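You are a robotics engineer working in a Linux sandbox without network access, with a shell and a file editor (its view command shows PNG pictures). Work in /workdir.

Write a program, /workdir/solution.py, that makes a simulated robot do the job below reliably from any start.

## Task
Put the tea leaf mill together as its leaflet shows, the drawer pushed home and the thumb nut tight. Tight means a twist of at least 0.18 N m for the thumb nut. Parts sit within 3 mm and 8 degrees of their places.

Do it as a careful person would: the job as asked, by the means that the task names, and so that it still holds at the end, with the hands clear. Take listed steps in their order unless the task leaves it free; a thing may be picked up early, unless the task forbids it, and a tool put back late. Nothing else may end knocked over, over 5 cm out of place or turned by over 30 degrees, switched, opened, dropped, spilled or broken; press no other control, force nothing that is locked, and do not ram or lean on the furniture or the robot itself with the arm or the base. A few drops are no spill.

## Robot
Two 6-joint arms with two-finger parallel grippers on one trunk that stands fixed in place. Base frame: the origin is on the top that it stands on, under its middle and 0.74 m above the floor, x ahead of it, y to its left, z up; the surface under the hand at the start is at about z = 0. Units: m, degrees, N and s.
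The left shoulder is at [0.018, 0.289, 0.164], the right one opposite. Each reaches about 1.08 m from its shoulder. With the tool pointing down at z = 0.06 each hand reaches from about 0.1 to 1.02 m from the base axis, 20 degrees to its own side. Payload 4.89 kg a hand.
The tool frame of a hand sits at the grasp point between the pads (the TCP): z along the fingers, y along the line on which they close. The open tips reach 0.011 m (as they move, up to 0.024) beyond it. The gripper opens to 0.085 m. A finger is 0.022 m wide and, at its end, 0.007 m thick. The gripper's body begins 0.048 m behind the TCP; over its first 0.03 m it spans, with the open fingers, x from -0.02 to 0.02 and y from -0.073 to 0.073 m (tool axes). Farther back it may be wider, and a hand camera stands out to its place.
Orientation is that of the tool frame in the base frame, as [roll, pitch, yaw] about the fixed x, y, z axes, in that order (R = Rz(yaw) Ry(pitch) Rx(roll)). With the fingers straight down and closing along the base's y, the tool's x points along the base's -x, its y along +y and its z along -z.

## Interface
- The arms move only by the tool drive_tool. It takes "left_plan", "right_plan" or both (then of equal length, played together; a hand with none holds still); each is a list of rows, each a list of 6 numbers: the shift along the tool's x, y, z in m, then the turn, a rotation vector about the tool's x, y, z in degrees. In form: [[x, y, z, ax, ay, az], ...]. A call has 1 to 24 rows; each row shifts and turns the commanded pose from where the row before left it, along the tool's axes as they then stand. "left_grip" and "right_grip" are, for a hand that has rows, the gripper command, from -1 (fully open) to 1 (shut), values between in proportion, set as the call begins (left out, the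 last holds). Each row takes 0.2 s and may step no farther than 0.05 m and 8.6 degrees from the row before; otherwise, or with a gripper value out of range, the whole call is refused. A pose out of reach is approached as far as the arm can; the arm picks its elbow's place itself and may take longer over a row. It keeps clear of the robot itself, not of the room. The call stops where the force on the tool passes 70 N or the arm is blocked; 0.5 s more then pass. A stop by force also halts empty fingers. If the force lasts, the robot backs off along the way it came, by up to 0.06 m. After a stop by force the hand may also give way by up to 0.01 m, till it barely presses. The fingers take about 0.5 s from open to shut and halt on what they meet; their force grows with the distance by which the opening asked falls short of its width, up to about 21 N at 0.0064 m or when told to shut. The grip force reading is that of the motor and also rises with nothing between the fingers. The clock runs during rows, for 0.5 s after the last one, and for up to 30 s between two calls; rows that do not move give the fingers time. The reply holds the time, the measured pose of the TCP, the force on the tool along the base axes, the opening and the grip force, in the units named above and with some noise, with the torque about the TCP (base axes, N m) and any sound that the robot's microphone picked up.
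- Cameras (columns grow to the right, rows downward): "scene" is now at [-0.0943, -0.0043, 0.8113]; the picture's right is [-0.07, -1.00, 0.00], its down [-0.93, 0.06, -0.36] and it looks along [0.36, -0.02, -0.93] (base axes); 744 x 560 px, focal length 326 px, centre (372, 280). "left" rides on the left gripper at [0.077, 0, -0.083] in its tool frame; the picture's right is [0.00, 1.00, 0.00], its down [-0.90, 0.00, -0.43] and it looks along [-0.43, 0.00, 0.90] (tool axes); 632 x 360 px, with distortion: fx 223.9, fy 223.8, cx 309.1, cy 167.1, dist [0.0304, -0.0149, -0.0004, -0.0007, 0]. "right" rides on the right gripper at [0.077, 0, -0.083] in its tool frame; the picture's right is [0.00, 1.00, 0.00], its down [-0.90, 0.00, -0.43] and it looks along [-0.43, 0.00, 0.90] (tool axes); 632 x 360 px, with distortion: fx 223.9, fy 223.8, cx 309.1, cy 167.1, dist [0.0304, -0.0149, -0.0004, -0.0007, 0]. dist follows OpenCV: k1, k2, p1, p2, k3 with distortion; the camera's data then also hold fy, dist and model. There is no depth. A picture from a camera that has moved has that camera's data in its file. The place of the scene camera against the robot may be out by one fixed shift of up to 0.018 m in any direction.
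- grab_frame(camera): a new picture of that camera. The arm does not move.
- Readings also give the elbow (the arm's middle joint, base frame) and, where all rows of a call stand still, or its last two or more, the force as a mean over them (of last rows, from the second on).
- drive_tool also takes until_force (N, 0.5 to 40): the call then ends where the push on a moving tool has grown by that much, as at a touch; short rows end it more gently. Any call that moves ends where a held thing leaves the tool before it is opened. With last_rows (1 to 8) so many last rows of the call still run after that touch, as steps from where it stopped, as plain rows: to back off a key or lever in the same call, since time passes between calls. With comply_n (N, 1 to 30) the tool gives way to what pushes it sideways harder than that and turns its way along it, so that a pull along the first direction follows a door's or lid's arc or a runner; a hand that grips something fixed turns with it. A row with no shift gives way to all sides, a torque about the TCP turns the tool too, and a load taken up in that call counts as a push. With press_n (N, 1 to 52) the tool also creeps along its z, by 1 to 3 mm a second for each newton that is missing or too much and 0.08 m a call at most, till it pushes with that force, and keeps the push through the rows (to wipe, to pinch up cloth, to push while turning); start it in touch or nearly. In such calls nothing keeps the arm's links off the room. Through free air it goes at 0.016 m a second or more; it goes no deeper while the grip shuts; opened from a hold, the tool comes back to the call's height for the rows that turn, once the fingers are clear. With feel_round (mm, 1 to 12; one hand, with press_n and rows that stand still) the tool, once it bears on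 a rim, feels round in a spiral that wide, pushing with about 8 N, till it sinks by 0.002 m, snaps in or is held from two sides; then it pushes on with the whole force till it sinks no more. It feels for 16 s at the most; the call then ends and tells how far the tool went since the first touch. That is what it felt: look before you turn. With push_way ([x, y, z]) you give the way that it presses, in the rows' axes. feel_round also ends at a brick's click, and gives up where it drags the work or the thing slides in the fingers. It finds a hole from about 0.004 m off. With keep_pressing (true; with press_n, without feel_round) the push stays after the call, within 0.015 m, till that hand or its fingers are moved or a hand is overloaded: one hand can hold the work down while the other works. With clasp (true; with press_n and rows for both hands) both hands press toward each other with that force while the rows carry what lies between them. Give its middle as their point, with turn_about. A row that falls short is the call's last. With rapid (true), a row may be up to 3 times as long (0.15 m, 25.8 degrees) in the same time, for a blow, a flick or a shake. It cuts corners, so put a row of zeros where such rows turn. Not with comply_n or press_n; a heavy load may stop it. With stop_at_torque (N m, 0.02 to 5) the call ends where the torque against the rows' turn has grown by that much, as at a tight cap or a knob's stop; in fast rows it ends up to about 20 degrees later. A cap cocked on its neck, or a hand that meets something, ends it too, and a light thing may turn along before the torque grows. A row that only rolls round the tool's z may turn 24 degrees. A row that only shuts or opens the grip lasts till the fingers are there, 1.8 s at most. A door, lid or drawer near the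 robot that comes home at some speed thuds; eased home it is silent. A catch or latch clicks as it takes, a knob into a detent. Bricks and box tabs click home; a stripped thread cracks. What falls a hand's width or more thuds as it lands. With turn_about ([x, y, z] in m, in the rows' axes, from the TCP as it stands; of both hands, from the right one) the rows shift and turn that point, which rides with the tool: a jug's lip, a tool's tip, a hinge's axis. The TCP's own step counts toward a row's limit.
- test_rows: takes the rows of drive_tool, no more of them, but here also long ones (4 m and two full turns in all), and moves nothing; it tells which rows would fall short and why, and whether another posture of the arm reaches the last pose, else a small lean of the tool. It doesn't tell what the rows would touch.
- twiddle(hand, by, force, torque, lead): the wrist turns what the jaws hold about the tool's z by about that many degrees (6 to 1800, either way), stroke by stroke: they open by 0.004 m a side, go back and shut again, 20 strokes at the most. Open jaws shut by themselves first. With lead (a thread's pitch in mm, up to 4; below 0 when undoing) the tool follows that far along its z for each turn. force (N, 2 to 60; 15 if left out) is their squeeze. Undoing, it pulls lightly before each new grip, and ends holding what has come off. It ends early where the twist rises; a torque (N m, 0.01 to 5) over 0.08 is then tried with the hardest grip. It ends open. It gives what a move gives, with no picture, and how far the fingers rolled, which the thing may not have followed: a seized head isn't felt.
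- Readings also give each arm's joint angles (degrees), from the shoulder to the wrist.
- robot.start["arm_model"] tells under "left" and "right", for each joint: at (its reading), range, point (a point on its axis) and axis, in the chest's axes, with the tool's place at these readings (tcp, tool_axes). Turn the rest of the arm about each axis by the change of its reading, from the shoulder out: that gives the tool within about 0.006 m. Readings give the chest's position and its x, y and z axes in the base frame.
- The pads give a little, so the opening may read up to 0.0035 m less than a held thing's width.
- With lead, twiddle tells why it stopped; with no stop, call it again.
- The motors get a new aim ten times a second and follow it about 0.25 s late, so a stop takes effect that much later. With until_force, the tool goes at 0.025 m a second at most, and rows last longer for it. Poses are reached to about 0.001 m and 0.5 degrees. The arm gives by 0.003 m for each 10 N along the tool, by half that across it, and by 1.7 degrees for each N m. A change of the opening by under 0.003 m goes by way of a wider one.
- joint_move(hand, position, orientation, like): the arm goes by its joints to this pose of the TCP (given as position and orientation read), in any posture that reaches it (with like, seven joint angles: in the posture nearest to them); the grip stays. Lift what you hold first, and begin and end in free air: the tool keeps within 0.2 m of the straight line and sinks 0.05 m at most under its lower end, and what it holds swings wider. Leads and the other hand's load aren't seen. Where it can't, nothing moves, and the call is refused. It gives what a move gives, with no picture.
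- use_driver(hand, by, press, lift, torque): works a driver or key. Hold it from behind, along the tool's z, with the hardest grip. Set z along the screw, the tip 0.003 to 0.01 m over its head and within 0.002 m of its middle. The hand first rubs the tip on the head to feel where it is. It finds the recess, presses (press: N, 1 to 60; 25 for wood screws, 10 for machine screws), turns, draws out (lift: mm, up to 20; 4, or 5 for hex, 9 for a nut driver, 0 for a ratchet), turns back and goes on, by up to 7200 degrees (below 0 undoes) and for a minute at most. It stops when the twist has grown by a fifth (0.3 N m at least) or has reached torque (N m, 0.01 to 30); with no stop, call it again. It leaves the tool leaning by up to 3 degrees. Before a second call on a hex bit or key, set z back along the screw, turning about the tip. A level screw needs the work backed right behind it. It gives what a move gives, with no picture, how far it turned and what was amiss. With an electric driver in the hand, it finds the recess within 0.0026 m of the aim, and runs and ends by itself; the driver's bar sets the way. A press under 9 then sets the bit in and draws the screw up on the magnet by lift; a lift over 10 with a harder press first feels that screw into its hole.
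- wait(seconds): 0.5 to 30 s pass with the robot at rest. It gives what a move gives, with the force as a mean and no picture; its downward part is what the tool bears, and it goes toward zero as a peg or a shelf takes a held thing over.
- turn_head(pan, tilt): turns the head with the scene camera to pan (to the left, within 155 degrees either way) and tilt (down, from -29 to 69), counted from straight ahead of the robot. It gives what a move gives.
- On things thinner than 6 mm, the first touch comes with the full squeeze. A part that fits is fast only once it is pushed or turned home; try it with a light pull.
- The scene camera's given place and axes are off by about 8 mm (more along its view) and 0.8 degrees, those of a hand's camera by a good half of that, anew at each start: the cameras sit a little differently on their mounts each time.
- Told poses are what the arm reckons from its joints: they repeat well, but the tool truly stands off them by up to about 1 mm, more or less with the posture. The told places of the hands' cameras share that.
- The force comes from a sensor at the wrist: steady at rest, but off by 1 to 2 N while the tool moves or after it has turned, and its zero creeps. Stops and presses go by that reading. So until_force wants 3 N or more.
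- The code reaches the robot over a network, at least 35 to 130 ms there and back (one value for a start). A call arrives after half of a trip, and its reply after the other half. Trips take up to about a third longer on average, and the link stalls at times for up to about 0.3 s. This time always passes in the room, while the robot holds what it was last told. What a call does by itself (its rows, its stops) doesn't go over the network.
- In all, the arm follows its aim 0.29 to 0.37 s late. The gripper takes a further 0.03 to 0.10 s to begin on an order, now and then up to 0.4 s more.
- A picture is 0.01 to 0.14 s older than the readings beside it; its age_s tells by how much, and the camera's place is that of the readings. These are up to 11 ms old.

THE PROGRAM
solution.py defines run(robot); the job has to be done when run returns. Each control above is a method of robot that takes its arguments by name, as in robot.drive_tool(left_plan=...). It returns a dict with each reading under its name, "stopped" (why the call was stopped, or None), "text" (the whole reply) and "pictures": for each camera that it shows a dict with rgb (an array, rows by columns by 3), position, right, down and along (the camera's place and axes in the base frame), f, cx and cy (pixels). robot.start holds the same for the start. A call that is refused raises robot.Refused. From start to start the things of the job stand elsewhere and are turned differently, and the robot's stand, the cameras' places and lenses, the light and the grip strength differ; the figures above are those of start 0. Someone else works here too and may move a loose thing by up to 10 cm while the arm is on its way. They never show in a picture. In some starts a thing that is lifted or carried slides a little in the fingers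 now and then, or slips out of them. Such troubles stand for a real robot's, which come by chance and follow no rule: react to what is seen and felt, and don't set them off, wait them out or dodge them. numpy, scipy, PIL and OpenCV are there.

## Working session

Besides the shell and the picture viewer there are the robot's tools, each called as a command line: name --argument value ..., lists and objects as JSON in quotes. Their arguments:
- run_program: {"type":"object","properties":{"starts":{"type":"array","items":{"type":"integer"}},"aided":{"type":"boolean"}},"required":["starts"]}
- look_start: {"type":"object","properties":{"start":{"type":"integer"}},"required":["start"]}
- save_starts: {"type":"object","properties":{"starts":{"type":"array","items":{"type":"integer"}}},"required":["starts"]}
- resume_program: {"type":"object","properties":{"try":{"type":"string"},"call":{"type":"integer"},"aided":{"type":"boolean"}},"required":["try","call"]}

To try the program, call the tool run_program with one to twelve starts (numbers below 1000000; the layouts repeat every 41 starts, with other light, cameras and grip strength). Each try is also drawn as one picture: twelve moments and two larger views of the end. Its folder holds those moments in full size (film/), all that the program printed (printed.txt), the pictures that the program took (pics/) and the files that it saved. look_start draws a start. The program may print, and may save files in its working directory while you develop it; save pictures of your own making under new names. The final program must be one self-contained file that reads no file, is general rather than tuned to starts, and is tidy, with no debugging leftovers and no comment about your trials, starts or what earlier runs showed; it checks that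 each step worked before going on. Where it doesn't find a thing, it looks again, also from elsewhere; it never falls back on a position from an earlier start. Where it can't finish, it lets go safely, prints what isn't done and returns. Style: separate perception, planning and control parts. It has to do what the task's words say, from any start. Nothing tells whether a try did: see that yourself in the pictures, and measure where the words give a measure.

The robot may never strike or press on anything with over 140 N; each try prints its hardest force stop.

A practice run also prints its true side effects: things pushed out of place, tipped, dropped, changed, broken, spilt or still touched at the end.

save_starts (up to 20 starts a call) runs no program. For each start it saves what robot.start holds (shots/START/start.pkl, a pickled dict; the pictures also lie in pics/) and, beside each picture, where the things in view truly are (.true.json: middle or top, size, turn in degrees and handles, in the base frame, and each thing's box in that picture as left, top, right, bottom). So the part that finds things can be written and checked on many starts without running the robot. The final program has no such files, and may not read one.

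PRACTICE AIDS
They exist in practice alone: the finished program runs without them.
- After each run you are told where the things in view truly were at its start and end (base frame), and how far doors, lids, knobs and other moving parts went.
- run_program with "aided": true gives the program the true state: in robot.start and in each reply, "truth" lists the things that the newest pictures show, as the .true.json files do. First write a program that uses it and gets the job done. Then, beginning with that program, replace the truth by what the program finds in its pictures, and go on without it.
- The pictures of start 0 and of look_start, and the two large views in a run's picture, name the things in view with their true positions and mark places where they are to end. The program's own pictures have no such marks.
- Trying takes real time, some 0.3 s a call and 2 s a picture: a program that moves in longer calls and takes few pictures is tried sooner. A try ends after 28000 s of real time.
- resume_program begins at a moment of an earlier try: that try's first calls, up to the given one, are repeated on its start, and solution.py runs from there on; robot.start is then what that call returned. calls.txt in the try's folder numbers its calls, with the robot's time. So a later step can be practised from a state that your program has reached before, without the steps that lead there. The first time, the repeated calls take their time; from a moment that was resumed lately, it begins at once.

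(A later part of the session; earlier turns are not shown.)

```bash
cd /workdir; cat src/c_perception.py
```

```text
# =============================================================================
# Perception
# =============================================================================


# How each material differs from the table: hue and its spread (degrees), usual saturation, range of brightness (logs).
MATERIALS = {
    "paper": (-12, 30, 0.10, -0.9, 1.0),
    "ceramic": (-22, 25, 0.11, -0.5, 1.0),
    "steel": (-45, 30, 0.13, -0.9, 1.5),
    "iron": (-55, 30, 0.12, -2.2, -0.2),
    "walnut": (16, 22, 0.40, -1.8, 0.1),
    "beech": (45, 14, 0.42, -1.3, 0.4),
    "copper": (38, 20, 0.60, -2.3, 0.3),
    "brass": (63, 14, 0.55, -1.2, 1.0),
}


def ramp(values, zero, one):
    return np.clip((values - zero) / (one - zero), 0, 1)


def finger_hulls(opening):
    """Convex point sets that cover what a hand's camera sees of its own gripper, in the tool frame."""
    half, tip = opening / 2, tip_reach(opening)
    hulls = [list(itertools.product((-0.032, 0.032), (-0.04, 0.04), (-0.052, -0.1)))]
    for s, (depth, outline) in itertools.product((-1, 1), (
            (0.0115, [(half + y, tip - z) for y in (0, 0.008) for z in (0, 0.038)]),
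            (0.014, [(half + y, tip - z) for y, z in ((0.004, 0.018), (0.012, 0.018), (0, 0.04),
                                                      (-0.004, 0.056), (0.022, 0.05))]),
            (0.02, [(half, tip - 0.045), (half + 0.022, tip - 0.046), (0.05 + 0.27 * opening, -0.075),
                    (0.012, -0.06), (0.02, -0.09)]))):
        hulls.append([(x, s * y, z) for x in (-depth, depth) for y, z in outline])
    return hulls


class View:
    """A picture of a hand's camera, freed of distortion.

    It is given the hand's frame and opening, and the capsules of the robot's other links.
    """

    def __init__(self, picture, hand, opening, capsules, offset=None):
        self.focal = np.array([picture["f"], picture.get("fy", picture["f"])], float)
        self.centre = np.array([picture["cx"], picture["cy"]], float)
        self.size = np.array(picture["rgb"].shape[1::-1])
        lens = np.array([[self.focal[0], 0, self.centre[0]], [0, self.focal[1], self.centre[1]], [0, 0, 1]])
        maps = cv2.initUndistortRectifyMap(lens, np.array(picture.get("dist", np.zeros(5)), float), None, lens,
                                           tuple(self.size), cv2.CV_32FC1)
        self.rgb = cv2.remap(np.float32(picture["rgb"]), *maps, cv2.INTER_CUBIC,
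                             borderMode=cv2.BORDER_REPLICATE).clip(0, 255)
        self.framed = (np.dstack(maps) > 1).all(axis=2) & (np.dstack(maps) < self.size - 2).all(axis=2)
        self.told = Frame(picture["position"], Rotation.from_matrix(
            np.column_stack([picture["right"], picture["down"], picture["along"]])).as_matrix())
        self.hand, self.opening, self.capsules = hand, opening, capsules
        self.aim(offset)

    def aim(self, offset):
        """Sets how the camera truly sits against its told place (None: not known yet), and what the robot hides."""
        self.frame = self.told * (offset or Frame())
        self.calibrated = offset is not None
        fingers = np.zeros(self.size[::-1], np.uint8)
        for hull in finger_hulls(self.opening):
            self.cover(fingers, self.hand(hull))
        spare = 5 if offset else 31
        blocked = cv2.dilate(fingers, np.ones((spare, spare), np.uint8)) > 0
        balls = np.vstack([np.c_[np.linspace(a, b, n), np.full(n, radius + 0.004)] for a, b, radius in self.capsules
                           for n in [2 + int(2 * np.linalg.norm(b - a) / radius)]])
        centres = balls[:, :3] - self.frame.p
        tangent = np.sqrt(np.maximum(np.sum(centres**2, axis=1) - balls[:, 3]**2, 1e-6))
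        links = (self.rays @ centres.T > tangent).any(axis=2)
        self.open = self.framed & ~blocked & ~self.enlarged(links)

    @property
    def rays(self):
        """The directions of a coarse grid of pixels, in the base frame."""
        grid = np.dstack(np.meshgrid(*(np.arange(1.5, n, 4) for n in self.size)))
        return unit(np.dstack([(grid - self.centre) / self.focal, np.ones(grid.shape[:2])])) @ self.frame.R.T

    def enlarged(self, coarse):
        return cv2.resize(np.float32(coarse), tuple(self.size)) > 0.25

    def pixels(self, seen):
        """Of points in the camera's frame."""
        return seen[..., :2] / np.maximum(seen[..., 2:], 0.01) * self.focal + self.centre

    def project(self, points):
        return self.pixels(self.frame.local(points))

    def cover(self, mask, points):
        """Fills the convex outline of the points."""
        cv2.fillConvexPoly(mask, cv2.convexHull(np.int32(self.project(points).round())), 1)

    def lookup(self, image, pixels):
        """The image's values at these pixels; zero beyond its border."""
        columns, rows = np.moveaxis(np.int32(pixels + 0.5), -1, 0)
        return image[rows.clip(0, self.size[1] - 1), columns.clip(0, self.size[0] - 1)] * (
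            (pixels > 0) & (pixels < self.size - 1)).all(axis=-1)

    @cached_property
    def grain(self):
        """The usual step in the root of the colour across a line where there is no edge."""
        smooth = cv2.blur(np.sqrt(self.rgb + 8), (3, 1))
        return float(np.median(np.linalg.norm(smooth[2:] - smooth[:-2], axis=2)[self.open[1:-1]]))

    def on_level(self, z):
        """Where the rays of the coarse grid meet this level; far away for those that do not."""
        rays = self.rays
        return self.frame.p + rays * (self.frame.p[2] - z) / np.maximum(-rays[..., 2:], 1e-3)

    @cached_property
    def colours(self):
        """Hue, saturation and brightness, as they differ from those of the table, which is the greenest large area."""
        red, green, blue = np.moveaxis(np.log(cv2.GaussianBlur(self.rgb, (0, 0), 0.9) + 5), 2, 0)
        logs = np.dstack([red - green, green - blue, (red + green + blue) / 3])
        ground = self.on_level(0)
        likely = self.open[2::4, 2::4] & (np.abs(ground[..., :2] - (0.33, 0)) < (0.4, 0.5)).all(axis=2)
        spots = logs[2::4, 2::4][likely if likely.sum() > 200 else self.open[2::4, 2::4]]
        spots = spots[spots[:, 2] >= np.percentile(spots[:, 2], 90) - 1.0]
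        tries = spots[::len(spots) // 150 + 1]
        alike = np.linalg.norm(tries[:, None, :2] - spots[:, :2], axis=2) < 0.03
        large = alike.sum(axis=1) >= 0.3 * alike.sum(axis=1).max()
        table = np.median(spots[alike[large][tries[large, 0].argmin()]], axis=0)
        for _ in range(3):
            table = np.median(spots[np.linalg.norm(spots[:, :2] - table[:2], axis=1) < 0.03], axis=0)
        logs -= table
        return azimuth(logs), np.hypot(logs[..., 0], logs[..., 1]), logs[..., 2]

    @cached_property
    def evidence(self):
        """By material, for each pixel: 1 where it looks like that, -1 like the table, -0.2 like neither."""
        hue, saturation, brightness = map(np.float32, self.colours)
        maps = {}
        for material, (own_hue, spread, usual, darkest, lightest) in MATERIALS.items():
            like = (ramp(np.abs(wrap(hue - own_hue)), 1.3 * spread, 0.6 * spread)
                    * ramp(saturation, 0.15 * usual, 0.45 * usual) * ramp(saturation, 3 * usual, 2 * usual)
                    * ramp(brightness, darkest - 0.25, darkest) * ramp(brightness, lightest + 0.25, lightest))
            maps[material] = ramp(saturation, 0.025, 0.055) * (0.8 + 1.2 * like) - 1
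        return maps

    def table_bounds(self):
        """The least and the greatest x and y of the table that it shows."""
        _, saturation, brightness = self.colours
        table = np.uint8((saturation < 0.035) & (brightness > -0.8) & self.open)
        table = cv2.morphologyEx(table, cv2.MORPH_OPEN, np.ones((9, 9), np.uint8))[2::4, 2::4]
        _, labels, sizes, _ = cv2.connectedComponentsWithStats(table)
        points = self.on_level(0)[labels == 1 + sizes[1:, cv2.CC_STAT_AREA].argmax()]
        return np.percentile(points[:, :2], (0.1, 99.9), axis=0)


def outline(view, body, hiders, spacing=2.5):
    """Points on the visible edges of a body, in its own frame, and the edges' normals in the picture."""
    shape, seen = body.shape, view.frame.inverse() * body.place
    corners = seen(shape.vertices)
    facing = (np.sum((shape.normals @ seen.R.T) * corners[shape.faces[:, 0]], axis=1) < 0)[shape.edge_faces]
    ends = shape.edge_ends[(facing[:, 0] != facing[:, 1]) | facing.all(axis=1) & shape.creased]
    spans = np.diff(view.pixels(corners[ends]), axis=1)[:, 0]
    lengths = np.minimum(np.linalg.norm(spans, axis=1), 400)
    marks = np.arange(spacing / 2, lengths.sum(), spacing)
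    edge = np.searchsorted(np.cumsum(lengths), marks)
    share = ((np.cumsum(lengths)[edge] - marks) / lengths[edge])[:, None]
    points = shape.vertices[ends[edge, 0]] * share + shape.vertices[ends[edge, 1]] * (1 - share)
    normals = unit(spans[edge]) @ [[0, 1], [-1, 0]]
    pixels = view.pixels(seen(points))
    shown = (seen(points)[:, 2] > 0.03) & view.lookup(view.open, pixels + 2 * normals) & view.lookup(
        view.open, pixels - 2 * normals)
    for hider in hiders:
        corners = view.frame.local(hider.place(hider.shape.vertices))
        box = view.pixels(corners)
        near = shown & (pixels >= box.min(axis=0)).all(axis=1) & (pixels <= box.max(axis=0)).all(axis=1)
        if near.any():
            shown[near] = ~hidden(seen(points[near]), corners[hider.shape.faces])
    return points[shown], normals[shown]


def edges_near(view, pixels, normals, reach):
    """Looks along each normal for an edge: its offset in pixels, and its strength against the picture's grain."""
    offsets = np.arange(-reach - 1.25, reach + 1.3, 0.25)
    line = pixels[:, None] + offsets[:, None] * normals[:, None]
    along = (normals @ [[0, -1], [1, 0]])[:, None]
    profile = sum(cv2.remap(view.rgb, np.float32(line + k * along), None, cv2.INTER_CUBIC) for k in (-1, 0, 1)) / 3
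    noise = 2 * np.sqrt(profile.mean(axis=(1, 2)) + 8) * (view.grain + 0.04)
    step = np.linalg.norm(profile[:, 8:] - profile[:, :-8], axis=2) / noise[:, None]
    before, peak, after, offsets = step[:, :-2], step[:, 1:-1], step[:, 2:], offsets[5:-5]
    score = np.minimum(peak, 15) * np.exp(-(offsets / reach) ** 2) * ((peak > before) & (peak >= after))
    best = np.arange(len(score)), score.argmax(axis=1)
    bend = np.minimum(before[best] - 2 * peak[best] + after[best], -1e-6)
    found = score[best] > 0
    return (offsets[best[1]] + 0.125 * (before[best] - after[best]) / bend) * found, peak[best] * found


@dataclass
class Body:
    """A shape at a place. Its slack gives the likely errors: along its axes in mm, then about them in degrees."""

    shape: Shape
    place: Frame
    slack: tuple = (0, 0, 0, 0, 0, 0)
    support: float = 0.0  # the share of its visible outline that was found on edges
    points: int = 0  # how many points of its outline were visible
    colour: float = 0.0  # the mean evidence of the pixels that it covers
    share: float = 0.0  # how much of it can be seen

    @property
    def quality(self):
        return self.colour * self.support**2 * min(self.share / 0.5, 1) * (self.points >= 15)


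def fit_edges(views, bodies, others=(), reach=0.006, mount_slack=(0,) * 6, view_slack=(0,) * 6):
    """Moves the bodies till their outlines lie on the pictures' edges; the others only hide them.

    The camera's mount, and its place in each view, may give as well. Returns the bodies and the mount's change.
    """
    slacks = [body.slack for body in bodies] + [mount_slack] + [view_slack] * len(views)
    spread = (np.maximum(slacks, 1e-4) * np.repeat([0.001, np.pi / 180], 3)).ravel()
    change = np.zeros((len(slacks), 6))
    frames, mount = [view.frame for view in views], len(bodies)
    for narrowing in (1, 0.7, 0.45, 0.3, 0.15, 0.05, 0, 0):
        moved = [replace(body, place=body.place * Frame.twist(step), support=0.0, points=0)
                 for body, step in zip(bodies, change)]
        rows, misses, weights = [np.zeros((0, len(spread)))], [np.zeros(0)], [np.zeros(0)]
        for (v, view), (b, body) in itertools.product(enumerate(views, mount + 1), enumerate(moved)):
            view.frame = frames[v - mount - 1] * Frame.twist(change[mount] + change[v])
            points, normals = outline(view, body, [*moved, *others])
            if len(points) < 10:
                continue
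            seen = view.frame.local(body.place(points))
            span = np.clip(round(4 * narrowing * reach * view.focal[0] / np.median(seen[:, 2])) / 4, 1.5, 25)
            offsets, strengths = edges_near(view, view.pixels(seen), normals, span)
            pull = normals * view.focal / seen[:, 2:]
            pull = np.c_[pull, -np.sum(pull * seen[:, :2], axis=1) / seen[:, 2]]
            own = pull @ view.frame.R.T @ body.place.R
            row = np.zeros((len(points), len(slacks), 6))
            row[:, b] = np.c_[own, np.cross(points, own)]
            row[:, mount] = row[:, v] = -np.c_[pull, np.cross(seen, pull)]
            rows.append(row.reshape(len(points), -1) * spread / span)
            misses.append(offsets / span)
            weights.append(np.clip((strengths - 2) / 6, 0, 1))
            body.support += np.sum((strengths > 2.5) & (np.abs(offsets) < 1))
            body.points += len(points)
        rows, misses, weights = np.vstack(rows), np.concatenate(misses), np.concatenate(weights)
        step = np.zeros(len(spread))
        for scale in (1.0, 0.7, 0.5, 0.4, 0.4):
            trust = weights / (1 + ((misses - rows @ step) / scale) ** 2) ** 2
            step = np.linalg.solve(rows.T @ (trust[:, None] * rows) + np.eye(len(step)),
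                                   rows.T @ (trust * misses) - change.ravel() / spread)
        change += (step * spread).reshape(-1, 6)
    for view, frame in zip(views, frames):
        view.frame = frame
    return [replace(last, place=body.place * Frame.twist(step), support=last.support / max(last.points, 1))
            for body, last, step in zip(bodies, moved, change)], Frame.twist(change[mount])


def best_place(score, middle, step, reach, yaws):
    """Searches the table round a point, coarse to fine, for the place and yaw with the highest score."""
    turn = yaws[1] - yaws[0] if len(yaws) > 1 else 0
    for _ in range(4):
        grid = np.arange(-reach, reach + 1) * step
        points = middle + np.array(list(itertools.product(grid, grid, [0.0])))
        scores = np.array([score(points, yaw) for yaw in yaws])
        row, column = np.unravel_index(scores.argmax(), scores.shape)
        yaw, middle = yaws[row], points[column]
        step, turn, reach = step / 2.2, turn / 2.2, 2
        yaws = np.unique(yaw + turn * np.arange(-2, 3))
    return Frame.upright(*middle, yaw)


class Search:
    """Looks in one view for things on the table, first by their colours and then by their edges."""

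    GOOD = 0.25  # the least quality of a find

    def __init__(self, view, table, known=()):
        self.view, self.table, self.known = view, table, known
        self.unexplained = view.open.copy()
        for body in known:
            self.unexplained &= ~self.silhouette(body, 1)

    def silhouette(self, body, grown):
        mask = np.zeros(self.unexplained.shape, np.uint8)
        for piece in body.shape.pieces:
            self.view.cover(mask, body.place(piece))
        return cv2.dilate(mask, np.ones((2 * grown + 1,) * 2, np.uint8)) > 0

    def on_table(self, body):
        """Whether the table shows round a body."""
        band = self.silhouette(body, 8) & ~self.silhouette(body, 2) & self.unexplained
        return np.sum(self.view.colours[1][band] < 0.05) > 0.3 * band.sum()

    def cover_sum(self, shape, turn, points, images):
        """For the turned shape at each of the points: the images (by material) summed over it, and its apparent area."""
        samples, areas, materials = shape.samples
        spots = points[:, None] + turn(samples)
        sight = self.view.frame.p - spots
        weights = np.maximum(np.sum(areas @ turn.R.T * sight, axis=2), 0) / np.linalg.norm(sight, axis=2) ** 3
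        pixels = self.view.project(spots)
        values = np.zeros(weights.shape)
        for material in np.unique(materials):
            values[:, materials == material] = self.view.lookup(images[material], pixels[:, materials == material])
        return np.sum(values * self.view.lookup(self.unexplained, pixels) * weights, axis=1), weights.sum(axis=1)

    def colour(self, shape, place):
        """The mean evidence for a shape at a place, and the share of it that can be seen."""
        turn, point = Frame(R=place.R), place.p[None]
        (total,), (area,) = self.cover_sum(shape, turn, point, self.view.evidence)
        (seen,), _ = self.cover_sum(shape, turn, point, dict.fromkeys(MATERIALS, self.unexplained))
        return total / max(seen, 1e-9), seen / area

    def seeds(self, thing, near, count=3):
        """Where the thing's colours gather most."""
        view, ground = self.view, self.view.on_level(thing.middle[2])
        allowed = ((ground[..., :2] > self.table[0]) & (ground[..., :2] < self.table[1])).all(axis=2)
        if near is not None:
            allowed &= np.linalg.norm((ground - near.p)[..., :2], axis=2) < 0.13 + thing.radius
        like = np.max([view.evidence[material] for material in np.unique(thing.shape.materials)], axis=0)
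        like = cv2.resize(np.maximum(like, 0) * self.unexplained, allowed.shape[::-1], interpolation=cv2.INTER_AREA)
        heat = cv2.GaussianBlur(like * allowed, (0, 0), 0.12 * thing.radius * view.focal[0] / view.frame.p[2]) * allowed
        for _ in range(count):
            if heat.max() < 0.05:
                return
            seed = ground[np.unravel_index(heat.argmax(), heat.shape)] * (1, 1, 0)
            heat *= np.linalg.norm((ground - seed)[..., :2], axis=2) > 2 * thing.radius
            yield seed

    def refine(self, shape, place, reach):
        """The body that the edges show near this place."""
        along_view = 0.7 if self.view.calibrated else 6
        (body,), _ = fit_edges([self.view], [Body(shape, place, (10, 10, 0.3, 0, 0, 5))], self.known, reach,
                               view_slack=(0.5, 0.5, along_view, 0.1, 0.1, 0.1))
        body.colour, body.share = self.colour(shape, body.place)
        return body

    def find(self, thing, shape, near=None, yaw=None):
        """The best body for the thing, anywhere or within a shove of the place near; None where it is not seen.

        Of turns that look much the same it takes the one nearest to the yaw, if that is given.
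        """
        centre = Frame(-thing.middle * (1, 1, 0))
        found = []
        for seed in self.seeds(thing, near):
            place = best_place(
                lambda points, turn: self.cover_sum(shape, Frame.upright(0, 0, 0, turn) * centre, points, self.view.evidence)[0],
                seed, thing.radius / 4, 4, [0.0] if thing.round else np.arange(0, 360 / thing.likeness, 15.0)) * centre
            if np.prod(self.colour(shape, place)) > 0.12:
                body = self.refine(shape, place, 0.003 + thing.radius / 12)
                turns = [body.place * Frame.upright(0, 0, 0, turn) for turn in np.arange(0, 360, 360 / thing.likeness)]
                if yaw is None:
                    place = max(turns, key=lambda turned: self.colour(shape, turned)[0])
                else:
                    place = min(turns, key=lambda turned: abs(wrap(turned.yaw - yaw)))
                found.append(self.refine(shape, place, 0.003))
        return max((body for body in found if body.quality > self.GOOD and self.on_table(body)),
                   key=lambda body: body.quality, default=None)


def find_leaflet(views):
    """It stands beyond the parts and faces the robot. Returns its place, or None."""
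    searches = [Search(view, None) for view in views]
    place = best_place(lambda points, yaw: sum(
        search.cover_sum(LEAFLET_FACE, Frame.upright(0, 0, 0, yaw), points, search.view.evidence)[0] for search in searches),
        np.array([0.5, 0, 0]), 0.035, 9, np.arange(-30.0, 31, 10))
    (body,), _ = fit_edges(views, [Body(LEAFLET_FACE, place, (15, 15, 0, 0, 0, 3))], reach=0.015,
                           view_slack=(4, 4, 5, 0.5, 0.5, 0.5))
    colours, shares = np.transpose([search.colour(LEAFLET_FACE, body.place) for search in searches])
    return body.place if colours @ shares > 0.4 * max(shares.sum(), 0.5) else None


SEARCH_ORDER = (MILL, DRAWER, HOPPER, LID, RING, CRANK, CONE, NUT)  # the large and plain ones first


def bodies_of(world, but=()):
    return [Body(world.shape(thing), place) for thing, place in world.places.items() if thing not in but]


def take_in(world, view, held=()):
    """Brings the world up to date with a view, in which the held bodies hide some of it. Returns what it shows."""
    shown = {}
    for thing in filter(world.loose, SEARCH_ORDER):
        search = Search(view, world.table, [*bodies_of(world, but=[thing]), *held])
        shape, believed = world.shape(thing), world.places.get(thing)
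        colour, share = (0, 0) if believed is None else search.colour(shape, believed)
        body = search.refine(shape, believed, 0.004 if view.calibrated else 0.012) if share > 0.2 else None
        if body is None or body.quality < 0.4:
            last = world.last_seen.get(thing)
            other = search.find(thing, shape, believed, last.yaw if thing is MILL and last else None)
            if other and other.quality > (body.quality + 0.05 if body else 0.5 if believed else 0):
                body = other
        if body and body.quality > 0.15:
            world.put(thing, Frame.upright(*body.place.p[:2], 0, body.place.yaw))
            shown[thing] = body
        elif colour < -0.3 and share > 0.4:
            del world.places[thing]
    return shown


def calibrate(world, views):
    """How the camera of these views of the mill truly sits against its told place; None if they do not agree."""
    places = [take_in(world, view).get(MILL) for view in views]
    if not all(places):
        return None
    middle = Frame(np.mean([body.place.p for body in places], axis=0) * (1, 1, 0), world.places[MILL].R)
    (mill,), mount = fit_edges(views, [Body(world.shape(MILL), middle, (10, 10, 0, 0, 0, 3))], bodies_of(world, but=[MILL]),
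                               0.014, mount_slack=(6, 6, 6, 1, 1, 1))
    world.put(MILL, mill.place)
    for reach in (0.005, 0.003):
        things = set()
        for view in views:
            view.aim(mount)
            things.update(take_in(world, view))
        bodies = [Body(world.shape(thing), world.places[thing], (5, 5, 0, 0, 0, 3)) for thing in things & {*world.places}]
        _, change = fit_edges(views, bodies, bodies_of(world, but=things), reach,
                              mount_slack=(4, 4, 4, 0.8, 0.8, 0.8), view_slack=(0.4, 0.4, 0.4, 0.07, 0.07, 0.07))
        mount = mount * change
    for view in views:
        view.aim(mount)
    places = [take_in(world, view).get(MILL) for view in views]
    agree = all(places) and np.ptp([body.place.p for body in places], axis=0).max() < 0.003
    return mount if agree else None


def slot_signs(view, mill):
    """For each quarter turn of the mill: how well the view shows its front, and how unlike its sides the middle is."""
    hue, saturation, brightness = view.colours
    images = saturation * np.cos(np.radians(hue)), saturation * np.sin(np.radians(hue)), brightness
    signs = np.zeros((4, 2))
    for quarter in range(4):
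        place = mill * Frame.upright(0, 0, 0, 90 * quarter)
        sight = view.frame.p - place((0, -0.054, 0.04))
        pixels = view.project(place([[[(x, y, z) for x in xs for z in np.linspace(*zs, 5)]
                                      for xs in (np.linspace(-0.02, 0.02, 6), (-0.046, -0.042, -0.038, 0.038, 0.042, 0.046))]
                                     for y, zs in ((-0.0527, (0.02, 0.04)), (-0.0553, (0.058, 0.067)))]))
        facing = -unit(sight) @ place.R[:, 1]
        if facing > 0.2 and view.lookup(view.open, pixels).all():
            means = np.stack([view.lookup(image, pixels).mean(axis=2) for image in images], axis=-1)
            signs[quarter] = facing / np.linalg.norm(sight), np.linalg.norm(means[:, 0] - means[:, 1], axis=1).sum()
    return signs


def front_of(signs):
    """The quarter turn that brings the mill's frame round to its slot, from the signs of some views; None if unclear."""
    signs = np.array([np.zeros((4, 2)), *signs])
    weights, contrasts = signs[signs[..., 0].argmax(axis=0), np.arange(4)].T
    contrasts = np.where(weights > 0.6, contrasts, 0.3)
    *_, second, best = np.argsort(contrasts)
    return best if contrasts[best] > contrasts[second] + 0.12 else None


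def follow_load(view, load):
    """The body of a held part, which may have slid down or swung between the pads; the load is brought up to date.

    Only the change since the first view counts, so the errors of the camera and of the shape drop out.
    """
    place = view.hand * (load.looked or load.in_tool)
    pivot = np.abs(view.hand.R[:, 1] @ place.R)
    slack = (*(3 - 2 * pivot), *(4 * pivot[:2]), 0 if load.part.round else 1)
    bodies = [fit_edges([view], [Body(load.part.shape, Frame(-UP * slide) * place, slack)], reach=0.004)[0][0]
              for slide in ((0, 0.005, 0.01) if load.looked else (0,))]
    body = max(bodies, key=lambda body: body.support + 0.06 * (body is bodies[0]))
    seen = view.hand.inverse() * body.place
    if not load.looked:
        load.taken, load.looked = load.in_tool, seen
    elif body.support > 0.45:
        load.in_tool = seen * load.looked.inverse() * load.taken
    return body


def seat_check(view, world, part):
    """The body of a fitted part, free to stand out the way it went in, and its place against its seat."""
    rest = mill_shape(tuple(other for other in world.fitted if other is not part))
    slack = (0.3, 15, 0.3, 0, 0, 0) if part is DRAWER else (0.3, 0.3, 8, 0, 0, 0) if part.round else (0.3, 0.3, 8, 0, 5, 5)
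    (mill, body), _ = fit_edges([view], [Body(rest, world.places[MILL], (2, 2, 0, 0, 0, 1)),
                                         Body(part.shape, world.seat(part), slack)], reach=0.005)
    return body, (mill.place * Frame(part.seat)).inverse() * body.place
```

```bash
cd /workdir; sed -n 1,330p src/d_planning.py
```

```text
# =============================================================================
# Planning
#
# A hand's state is [x, y, z, yaw, tilt]: the TCP, and the tool turned from
# straight down. The camera is on the side opposite to the yaw, and a positive
# tilt lowers it. The yaw is not wrapped, so it tells how the wrist is wound.
# =============================================================================


SIDES = ("right", "left")  # the right hand first: the wall hems the left one in
OTHER = {"left": "right", "right": "left"}


def tool_axes(states):
    """The tool's axes, as columns, for an array of states."""
    ahead, side = heading(states[..., 3]), heading(states[..., 3] + 90)
    tilt = np.radians(states[..., 4:5])
    return np.stack([-ahead * np.cos(tilt) - UP * np.sin(tilt), side,
                     ahead * np.sin(tilt) - UP * np.cos(tilt)], axis=-1)


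def tool_frame(state):
    return Frame(state[:3], tool_axes(np.asarray(state, float)))


def shifted(state, shift):
    return np.asarray(state, float) + np.r_[shift, 0.0, 0.0]


def between(a, b, step=0.012, turn=4.0):
    """States on the straight way from a to b, both included."""
    count = max(np.linalg.norm(b[:3] - a[:3]) / step, np.linalg.norm(b[3:] - a[3:]) / turn)
    return np.linspace(a, b, int(np.ceil(count)) + 1)


def segment_distance(points, a, b):
    along = np.sum((points - a) * (b - a), axis=-1, keepdims=True) / np.sum((b - a) ** 2, axis=-1, keepdims=True)
    return np.linalg.norm(points - a - np.clip(along, 0, 1) * (b - a), axis=-1)


def capsule_distances(points, capsules):
    """From each of the points to each of the capsules (end, end, radius), along a new last axis."""
    a, b, radii = map(np.array, zip(*capsules))
    span = np.sum((b - a) ** 2, axis=1)
    along = points @ (b - a).T - np.sum(a * (b - a), axis=1)
    share = np.clip(along / span, 0, 1)
    square = np.sum(points**2, axis=-1, keepdims=True) - 2 * points @ a.T + np.sum(a**2, axis=1)
    return np.sqrt(np.abs(square + share * (share * span - 2 * along))) - radii


def box_distance(points, low, high):
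    out = np.maximum(np.asarray(low) - points, points - np.asarray(high))
    return np.linalg.norm(np.maximum(out, 0), axis=-1) + np.minimum(out.max(axis=-1), 0)


def leaflet_distance(points):
    x, y, z = np.moveaxis(points, -1, 0)
    front = unit(np.array([-LEAFLET_TOP, LEAFLET_LEAN]))
    back = unit(np.array([LEAFLET_TOP, LEAFLET_DEPTH - LEAFLET_LEAN]))
    profile = np.max([front[0] * x + front[1] * z, back[0] * (x - LEAFLET_DEPTH) + back[1] * z,
                      z - LEAFLET_TOP], axis=0)
    beside = np.abs(y) - LEAFLET_HALF_WIDTH
    return np.hypot(np.maximum(profile, 0), np.maximum(beside, 0)) + np.minimum(np.maximum(profile, beside), 0)


def thing_distance(thing, points):
    """From points in a thing's frame to a simple hull of it."""
    if thing is LEAFLET:
        return leaflet_distance(points) - 0.007
    if thing is MILL:
        return np.min([box_distance(points, (-0.066, -0.066, 0), (0.066, 0.066, 0.012)),
                       box_distance(points, (-0.055, -0.055, 0), (0.055, 0.055, 0.078)),
                       segment_distance(points, UP * 0.08, UP * (SPINDLE_TIP - 0.004)) - 0.005], axis=0)
    if thing.round:
        rim = np.hypot(points[..., 0], points[..., 1])
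        return box_distance(np.stack([rim, points[..., 2]], axis=-1), (-1, 0), (thing.radius, thing.height))
    return box_distance(points, *thing.bounds)


def hand_balls(opening):
    """Balls [x, y, z, radius] that cover the fingers, the gripper and its camera, in the tool frame."""
    tip, half = tip_reach(opening), opening / 2
    balls = [(0, 0, z, 0.041) for z in (-0.105, -0.14, -0.175, -0.21)]
    balls += [(-0.038, 0, -0.1, 0.022), (0.055, 0, -0.105, 0.02), (0.084, 0, -0.097, 0.028)]
    for s in (-1, 1):
        balls += [(x, s * (half + 0.0035), tip - z, 0.005) for x in (-0.007, 0.007) for z in (0.005, 0.014)]
        balls += [(0, s * (half + 0.006), tip - 0.028, 0.013), (0, s * (half + 0.008), tip - 0.048, 0.018),
                  (0, s * (0.04 + 0.18 * opening), -0.062, 0.02), (0, s * 0.02, -0.07, 0.022)]
    return np.array(balls)


def load_balls(load):
    """Balls that cover a held part, in the tool frame."""
    part, in_tool = load.part, load.in_tool
    low, high = part.bounds
    if part.round:
        radius = min(part.radius, part.height / 2)
        ring = heading(np.arange(0, 360, 45)) * (part.radius - radius) + part.middle
        return np.c_[in_tool(ring), np.full(len(ring), radius * 1.15)]
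    radius = (high - low).min() / 2
    grid = itertools.product(*(np.linspace(a + radius, b - radius, int(np.ceil((b - a) / radius / 1.5 - 0.3)))
                               for a, b in zip(low, high)))
    centres = in_tool(list(grid))
    return np.c_[centres, np.full(len(centres), radius * 1.15)]


class Linkage:
    """One arm's links, in the elbow-up posture that it starts in."""

    def __init__(self, model, chest):
        self.base, shoulder, _, elbow, wrist, knuckle, _ = np.array(model["point"]) + chest
        tcp, pointing = np.array(model["tcp"]) + chest, np.array(model["tool_axes"])[2]
        inward = unit(shoulder - self.base)
        self.side = np.sign(self.base[1])
        self.upper_offset, self.fore_offset, self.tool_offset = (np.array([shoulder, elbow, knuckle]) - self.base) @ inward
        self.upper = np.linalg.norm(np.cross(elbow - shoulder, inward))
        self.fore = np.linalg.norm(wrist - elbow)
        self.tool = (tcp - knuckle) @ pointing
        self.link = np.linalg.norm(tcp - self.tool * pointing - knuckle)
        self.limits = np.delete(model["range"], 2, axis=0)

    def solve(self, states):
        """The joints' slack (degrees; below 0 out of reach) and the links, as (end, end, radius) by name."""
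        axes = tool_axes(states)
        pointing = axes[..., 2]
        corner = states[:, :3] - self.tool * pointing
        out = corner - self.base
        span = np.maximum(np.hypot(out[:, 0], out[:, 1]), 1e-6)
        swing = azimuth(out) + self.side * np.degrees(np.arcsin(np.minimum(self.tool_offset / span, 1)))
        ahead, inward = heading(swing), heading(swing - 90 * self.side)
        link = unit(np.cross(inward, pointing)) * self.side
        knuckle = corner - self.link * link
        reach, rise = np.sum((knuckle - self.base) * ahead, axis=1), knuckle[:, 2] - self.base[2]
        far = np.hypot(reach, rise)
        bend = np.arccos(np.clip((far**2 - self.upper**2 - self.fore**2) / (2 * self.upper * self.fore), -1, 1))
        lean = np.arctan2(reach, rise) - np.arctan2(self.fore * np.sin(bend), self.upper + self.fore * np.cos(bend))
        nod = lean + bend + np.arctan2(link[:, 2], np.sum(link * ahead, axis=1))
        splay = np.degrees(np.arccos(np.clip(np.sum(inward * pointing, axis=1), -1, 1)))
        roll = np.degrees(np.arctan2(np.sum(link * axes[..., 1], axis=1), np.sum(link * -axes[..., 0], axis=1)))
        roll = states[:, 3] - swing + wrap(-roll - states[:, 3] + swing)
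        joints = np.c_[-self.side * swing, np.degrees(np.c_[lean, bend, nod]), splay, self.side * roll]
        slack = np.minimum(joints - self.limits[:, 0], self.limits[:, 1] - joints).min(axis=1)
        slack = np.min([slack, np.degrees(bend) - 8, 58 - np.abs(splay - 90),
                        (span - self.tool_offset - 0.025) * 1000], axis=0)
        shoulder = self.base + self.upper_offset * inward
        elbow = shoulder + self.upper * (ahead * np.sin(lean)[:, None] + UP * np.cos(lean)[:, None])
        step = (self.upper_offset - self.fore_offset) * inward
        wrist = knuckle - (self.tool_offset - self.fore_offset) * inward
        base = np.broadcast_to(self.base, shoulder.shape)
        links = {"base": (base * (1, 1, 0), base + 0.02 * UP, 0.063),
                 "shoulder": (base + 0.038 * inward, shoulder + 0.02 * inward, 0.06),
                 "upper arm": (shoulder, elbow, 0.051),
                 "elbow": (elbow + 0.01 * inward, elbow - step + 0.012 * inward, 0.057),
                 "forearm": (elbow - step, wrist, 0.04),
                 "wrist": (wrist - 0.02 * inward, knuckle, 0.041),
                 "knuckle": (knuckle - 0.01 * link, corner + 0.01 * link, 0.041),
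                 "hand": (corner - 0.02 * pointing, corner + 0.13 * pointing, 0.041)}
        return slack, links

    def swing(self, state):
        """The azimuth of the arm's plane, which is the yaw with the wrist at its middle."""
        out = state[:3] - self.tool * tool_axes(state)[:, 2] - self.base
        lead = np.degrees(np.arcsin(min(self.tool_offset / max(np.hypot(*out[:2]), 1e-6), 1)))
        return azimuth(out) + self.side * lead

    def unwound(self, state):
        """The same pose, with the yaw at which the wrist is within half a turn of its middle."""
        state = np.array(state, float)
        swing = self.swing(state)
        state[3] = swing + wrap(state[3] - swing)
        return state


MAST = [(np.array(a), np.array(b), radius) for a, b, radius in (
    ((0.0, 0, 0.0), (0.0, 0, 0.035), 0.056),
    ((0.035, 0, 0.08), (-0.1, 0, 0.085), 0.037),
    ((-0.01, 0, 0.1), (-0.13, 0, 0.8), 0.018),
    ((-0.11, -0.05, 0.84), (-0.11, 0.05, 0.84), 0.08))]


def arm_capsules(linkage, state):
    """An arm with its hand, as (end, end, radius)."""
    hand = tool_frame(state)
    return [(a[0], b[0], radius) for a, b, radius in linkage.solve(state[None])[1].values()] + [
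        (*hand([(0, -0.04, -0.05), (0, 0.04, -0.05)]), 0.04),
        (*hand([(0, -0.04, -0.01), (0, 0.04, -0.01)]), 0.025),
        (*hand([(0, 0, -0.1), (0.084, 0, -0.097)]), 0.03)]


class Space:
    """The room for one hand's moves, with the other arm standing still.

    Gaps are what is left beyond the margins, so any gap of 0 or more will do.
    """

    HAND_MARGIN, LINK_MARGIN = 0.032, 0.042  # from the arms, as the robot itself keeps them
    ROOM_MARGIN = 0.012
    CRUISE_MARGIN, CLOSE_MARGIN = 0.02, 0.003

    def __init__(self, world, linkage, opening, load=None, other_arm=()):
        self.world, self.linkage, self.other_arm = world, linkage, other_arm
        self.balls = hand_balls(opening)
        self.bare = len(self.balls)
        if load is not None:
            self.balls = np.vstack([self.balls, load_balls(load)])

    def gaps(self, states, close=False, touching=()):
        """The least gap at each state; close work may go low, and among the things it is touching."""
        return self.all_gaps(states, close, touching).min(axis=1)

    def all_gaps(self, states, close=False, touching=()):
        """A row for each state, a column for each obstacle."""
        states = np.atleast_2d(states)
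        slack, links = self.linkage.solve(states)
        hand = states[:, None, :3] + np.einsum("nij,bj->nbi", tool_axes(states), self.balls[:, :3])
        points, radii = [hand], [self.balls[:, 3]]
        for name, count in (("hand", 2), ("knuckle", 4), ("wrist", 4), ("forearm", 10),
                            ("elbow", 4), ("upper arm", 10), ("shoulder", 4)):
            a, b, radius = links[name]
            points.append(np.linspace(a, b, count, axis=1))
            radii.append(np.full(count, radius))
        points, radii = np.concatenate(points, axis=1), np.concatenate(radii)
        held, outer = len(self.balls), len(self.balls) + 6
        apart = np.full(len(radii), self.LINK_MARGIN)
        apart[:held], apart[self.bare:held] = self.HAND_MARGIN, self.CLOSE_MARGIN

        def least(distances, margins):
            return (distances - (radii + margins)[:distances.shape[1]]).min(axis=1)

        gaps = [(slack - 3) / 300, least(self.world.wall - points[..., 1], self.ROOM_MARGIN)]
        gaps.append(least(capsule_distances(points, MAST).min(axis=2), self.ROOM_MARGIN))
        if self.other_arm:
            gaps.append(least(capsule_distances(points, self.other_arm).min(axis=2), apart))
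        for name, count in (("base", outer), ("shoulder", outer), ("upper arm", outer), ("forearm", self.bare)):
            a, b, radius = links[name]
            gaps.append(least(segment_distance(points[:, :count], a[:, None], b[:, None]) - radius, apart))
        gaps.append(least(hand[:, :7, 2], 0.008) if close else least(hand[..., 2], self.world.floor))
        for thing, place in self.world.everything().items():
            if thing not in touching:
                reach = points if thing in (MILL, LEAFLET) else hand
                gaps.append(least(thing_distance(thing, place.local(reach)),
                                  self.CLOSE_MARGIN if close else self.CRUISE_MARGIN))
        return np.transpose(gaps)

    def route(self, start, goal):
        """The corners of a clear way from start to goal, or None. Only by its ends is it as near to things as they are."""
        ends = np.array([start, goal])
        end_gaps = self.all_gaps(ends)

        def free(states):
            away = np.linalg.norm((states[:, None] - ends)[..., :2], axis=2)
            bars = (end_gaps + 0.25 * np.maximum(away - 0.06, 0)[..., None]).min(axis=1)
            return (self.all_gaps(states) >= np.minimum(bars, 0) - 0.001).all(axis=1)

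        def clear(a, b):
            return free(between(a, b)).all()

        if self.gaps(goal, close=True, touching=(MILL, *STEPS))[0] < -0.004:
            return None
        if clear(start, goal):
            return [goal]
        stops = np.vstack([ends, *(some[free(some)][:50] for some in self._stops(start, goal))])
        apart = stops[:, None] - stops
        costs = (np.linalg.norm(apart[..., :3], axis=2) + np.linalg.norm(apart[..., 3:], axis=2) / 400) ** 1.5 + 0.03
        passed = set()
        for _ in range(150):
            before = dijkstra(costs, indices=1, return_predecessors=True)[1]
            path = [0]
            while before[path[-1]] >= 0:
                path.append(before[path[-1]])
            for leg in set(zip(path, path[1:])) - passed:
                if clear(*stops[list(leg)]):
                    passed.add(leg)
                else:
                    costs[leg] = costs[leg[::-1]] = np.inf
            if passed.issuperset(zip(path, path[1:])):
                return self._shorten(stops[path], clear) if len(path) > 1 else None
        return None

    @staticmethod
    def _stops(start, goal):
        """Some lots of states that a way might go by."""
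        random = np.random.default_rng(0)
        yield np.array([np.r_[end[:2], max(end[2], z), end[3], tilt]
                        for end in (start, goal) for z in (0, 0.25, 0.32) for tilt in (end[4], 0)])
        for end in (start, goal):
            yield end + random.normal(0, (0.07, 0.07, 0.05, 25, 12), (150, 5))
        low, high = sorted((start[3], goal[3]))
        for reach in (0.3, 0.6):
            yield random.uniform((0.15, -reach, 0.22, low - 25, 0), (0.2 + reach, reach, 0.2 + reach / 2, high + 25, 0), (150, 5))

    @staticmethod
    def _shorten(way, clear):
        corners, at = [], 0
        while at < len(way) - 1:
            at = next((k for k in range(len(way) - 1, at + 1, -1) if clear(way[at], way[k])), at + 1)
            corners.append(way[at])
        return corners


CAMERA_IN_TOOL = np.array([0.077, 0.0, -0.083])
CLEAR_SIGHT = 19.0  # the angle from the tool's z at which the camera looks past the fingers, with room all round
ALL_YAWS = np.arange(0, 360, 15.0)
PERCH = 0.225  # the height of the TCP from which it looks before it goes down


def viewing_state(target, yaw, slant, distance):
    """The camera looks at the target in the yaw's direction, slanting from straight down; backward if below 0."""
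    camera = target - distance * tool_frame([0, 0, 0, yaw, slant]).R[:, 2]
    tilt = slant - CLEAR_SIGHT
    return np.r_[camera - tool_frame([0, 0, 0, yaw, tilt])(CAMERA_IN_TOOL), yaw, tilt]


def holding_state(hold, place, yaw, tilt):
    """The state that puts the pads on the hold. Tilted pads meet it near their lowest corner."""
    across, _, pointing = tool_frame([0, 0, 0, yaw, tilt]).R.T
    tip = place(hold.point) - 0.0066 * np.clip(tilt / 30, -1, 1) * across * (1, 1, 0) + 0.011 * abs(across[2]) * UP
    return np.r_[tip - tip_reach(hold.width) * pointing, yaw, tilt]


def placing_state(load, goal, yaw=None):
    """The state that stands a held part at the goal. A round part gets the yaw, another the winding nearest to it."""
    up = load.in_tool.R[:, 2]
    tilt = np.degrees(np.arctan2(-up[0], -up[2]))
    if not load.part.round:
        needed = goal.yaw - (tool_frame([0, 0, 0, 0, tilt]) * load.in_tool).yaw
        yaw = needed if yaw is None else yaw + wrap(needed - yaw)
    return np.r_[goal.p - tool_frame([0, 0, 0, yaw, tilt])(load.in_tool.p), yaw, tilt]
```

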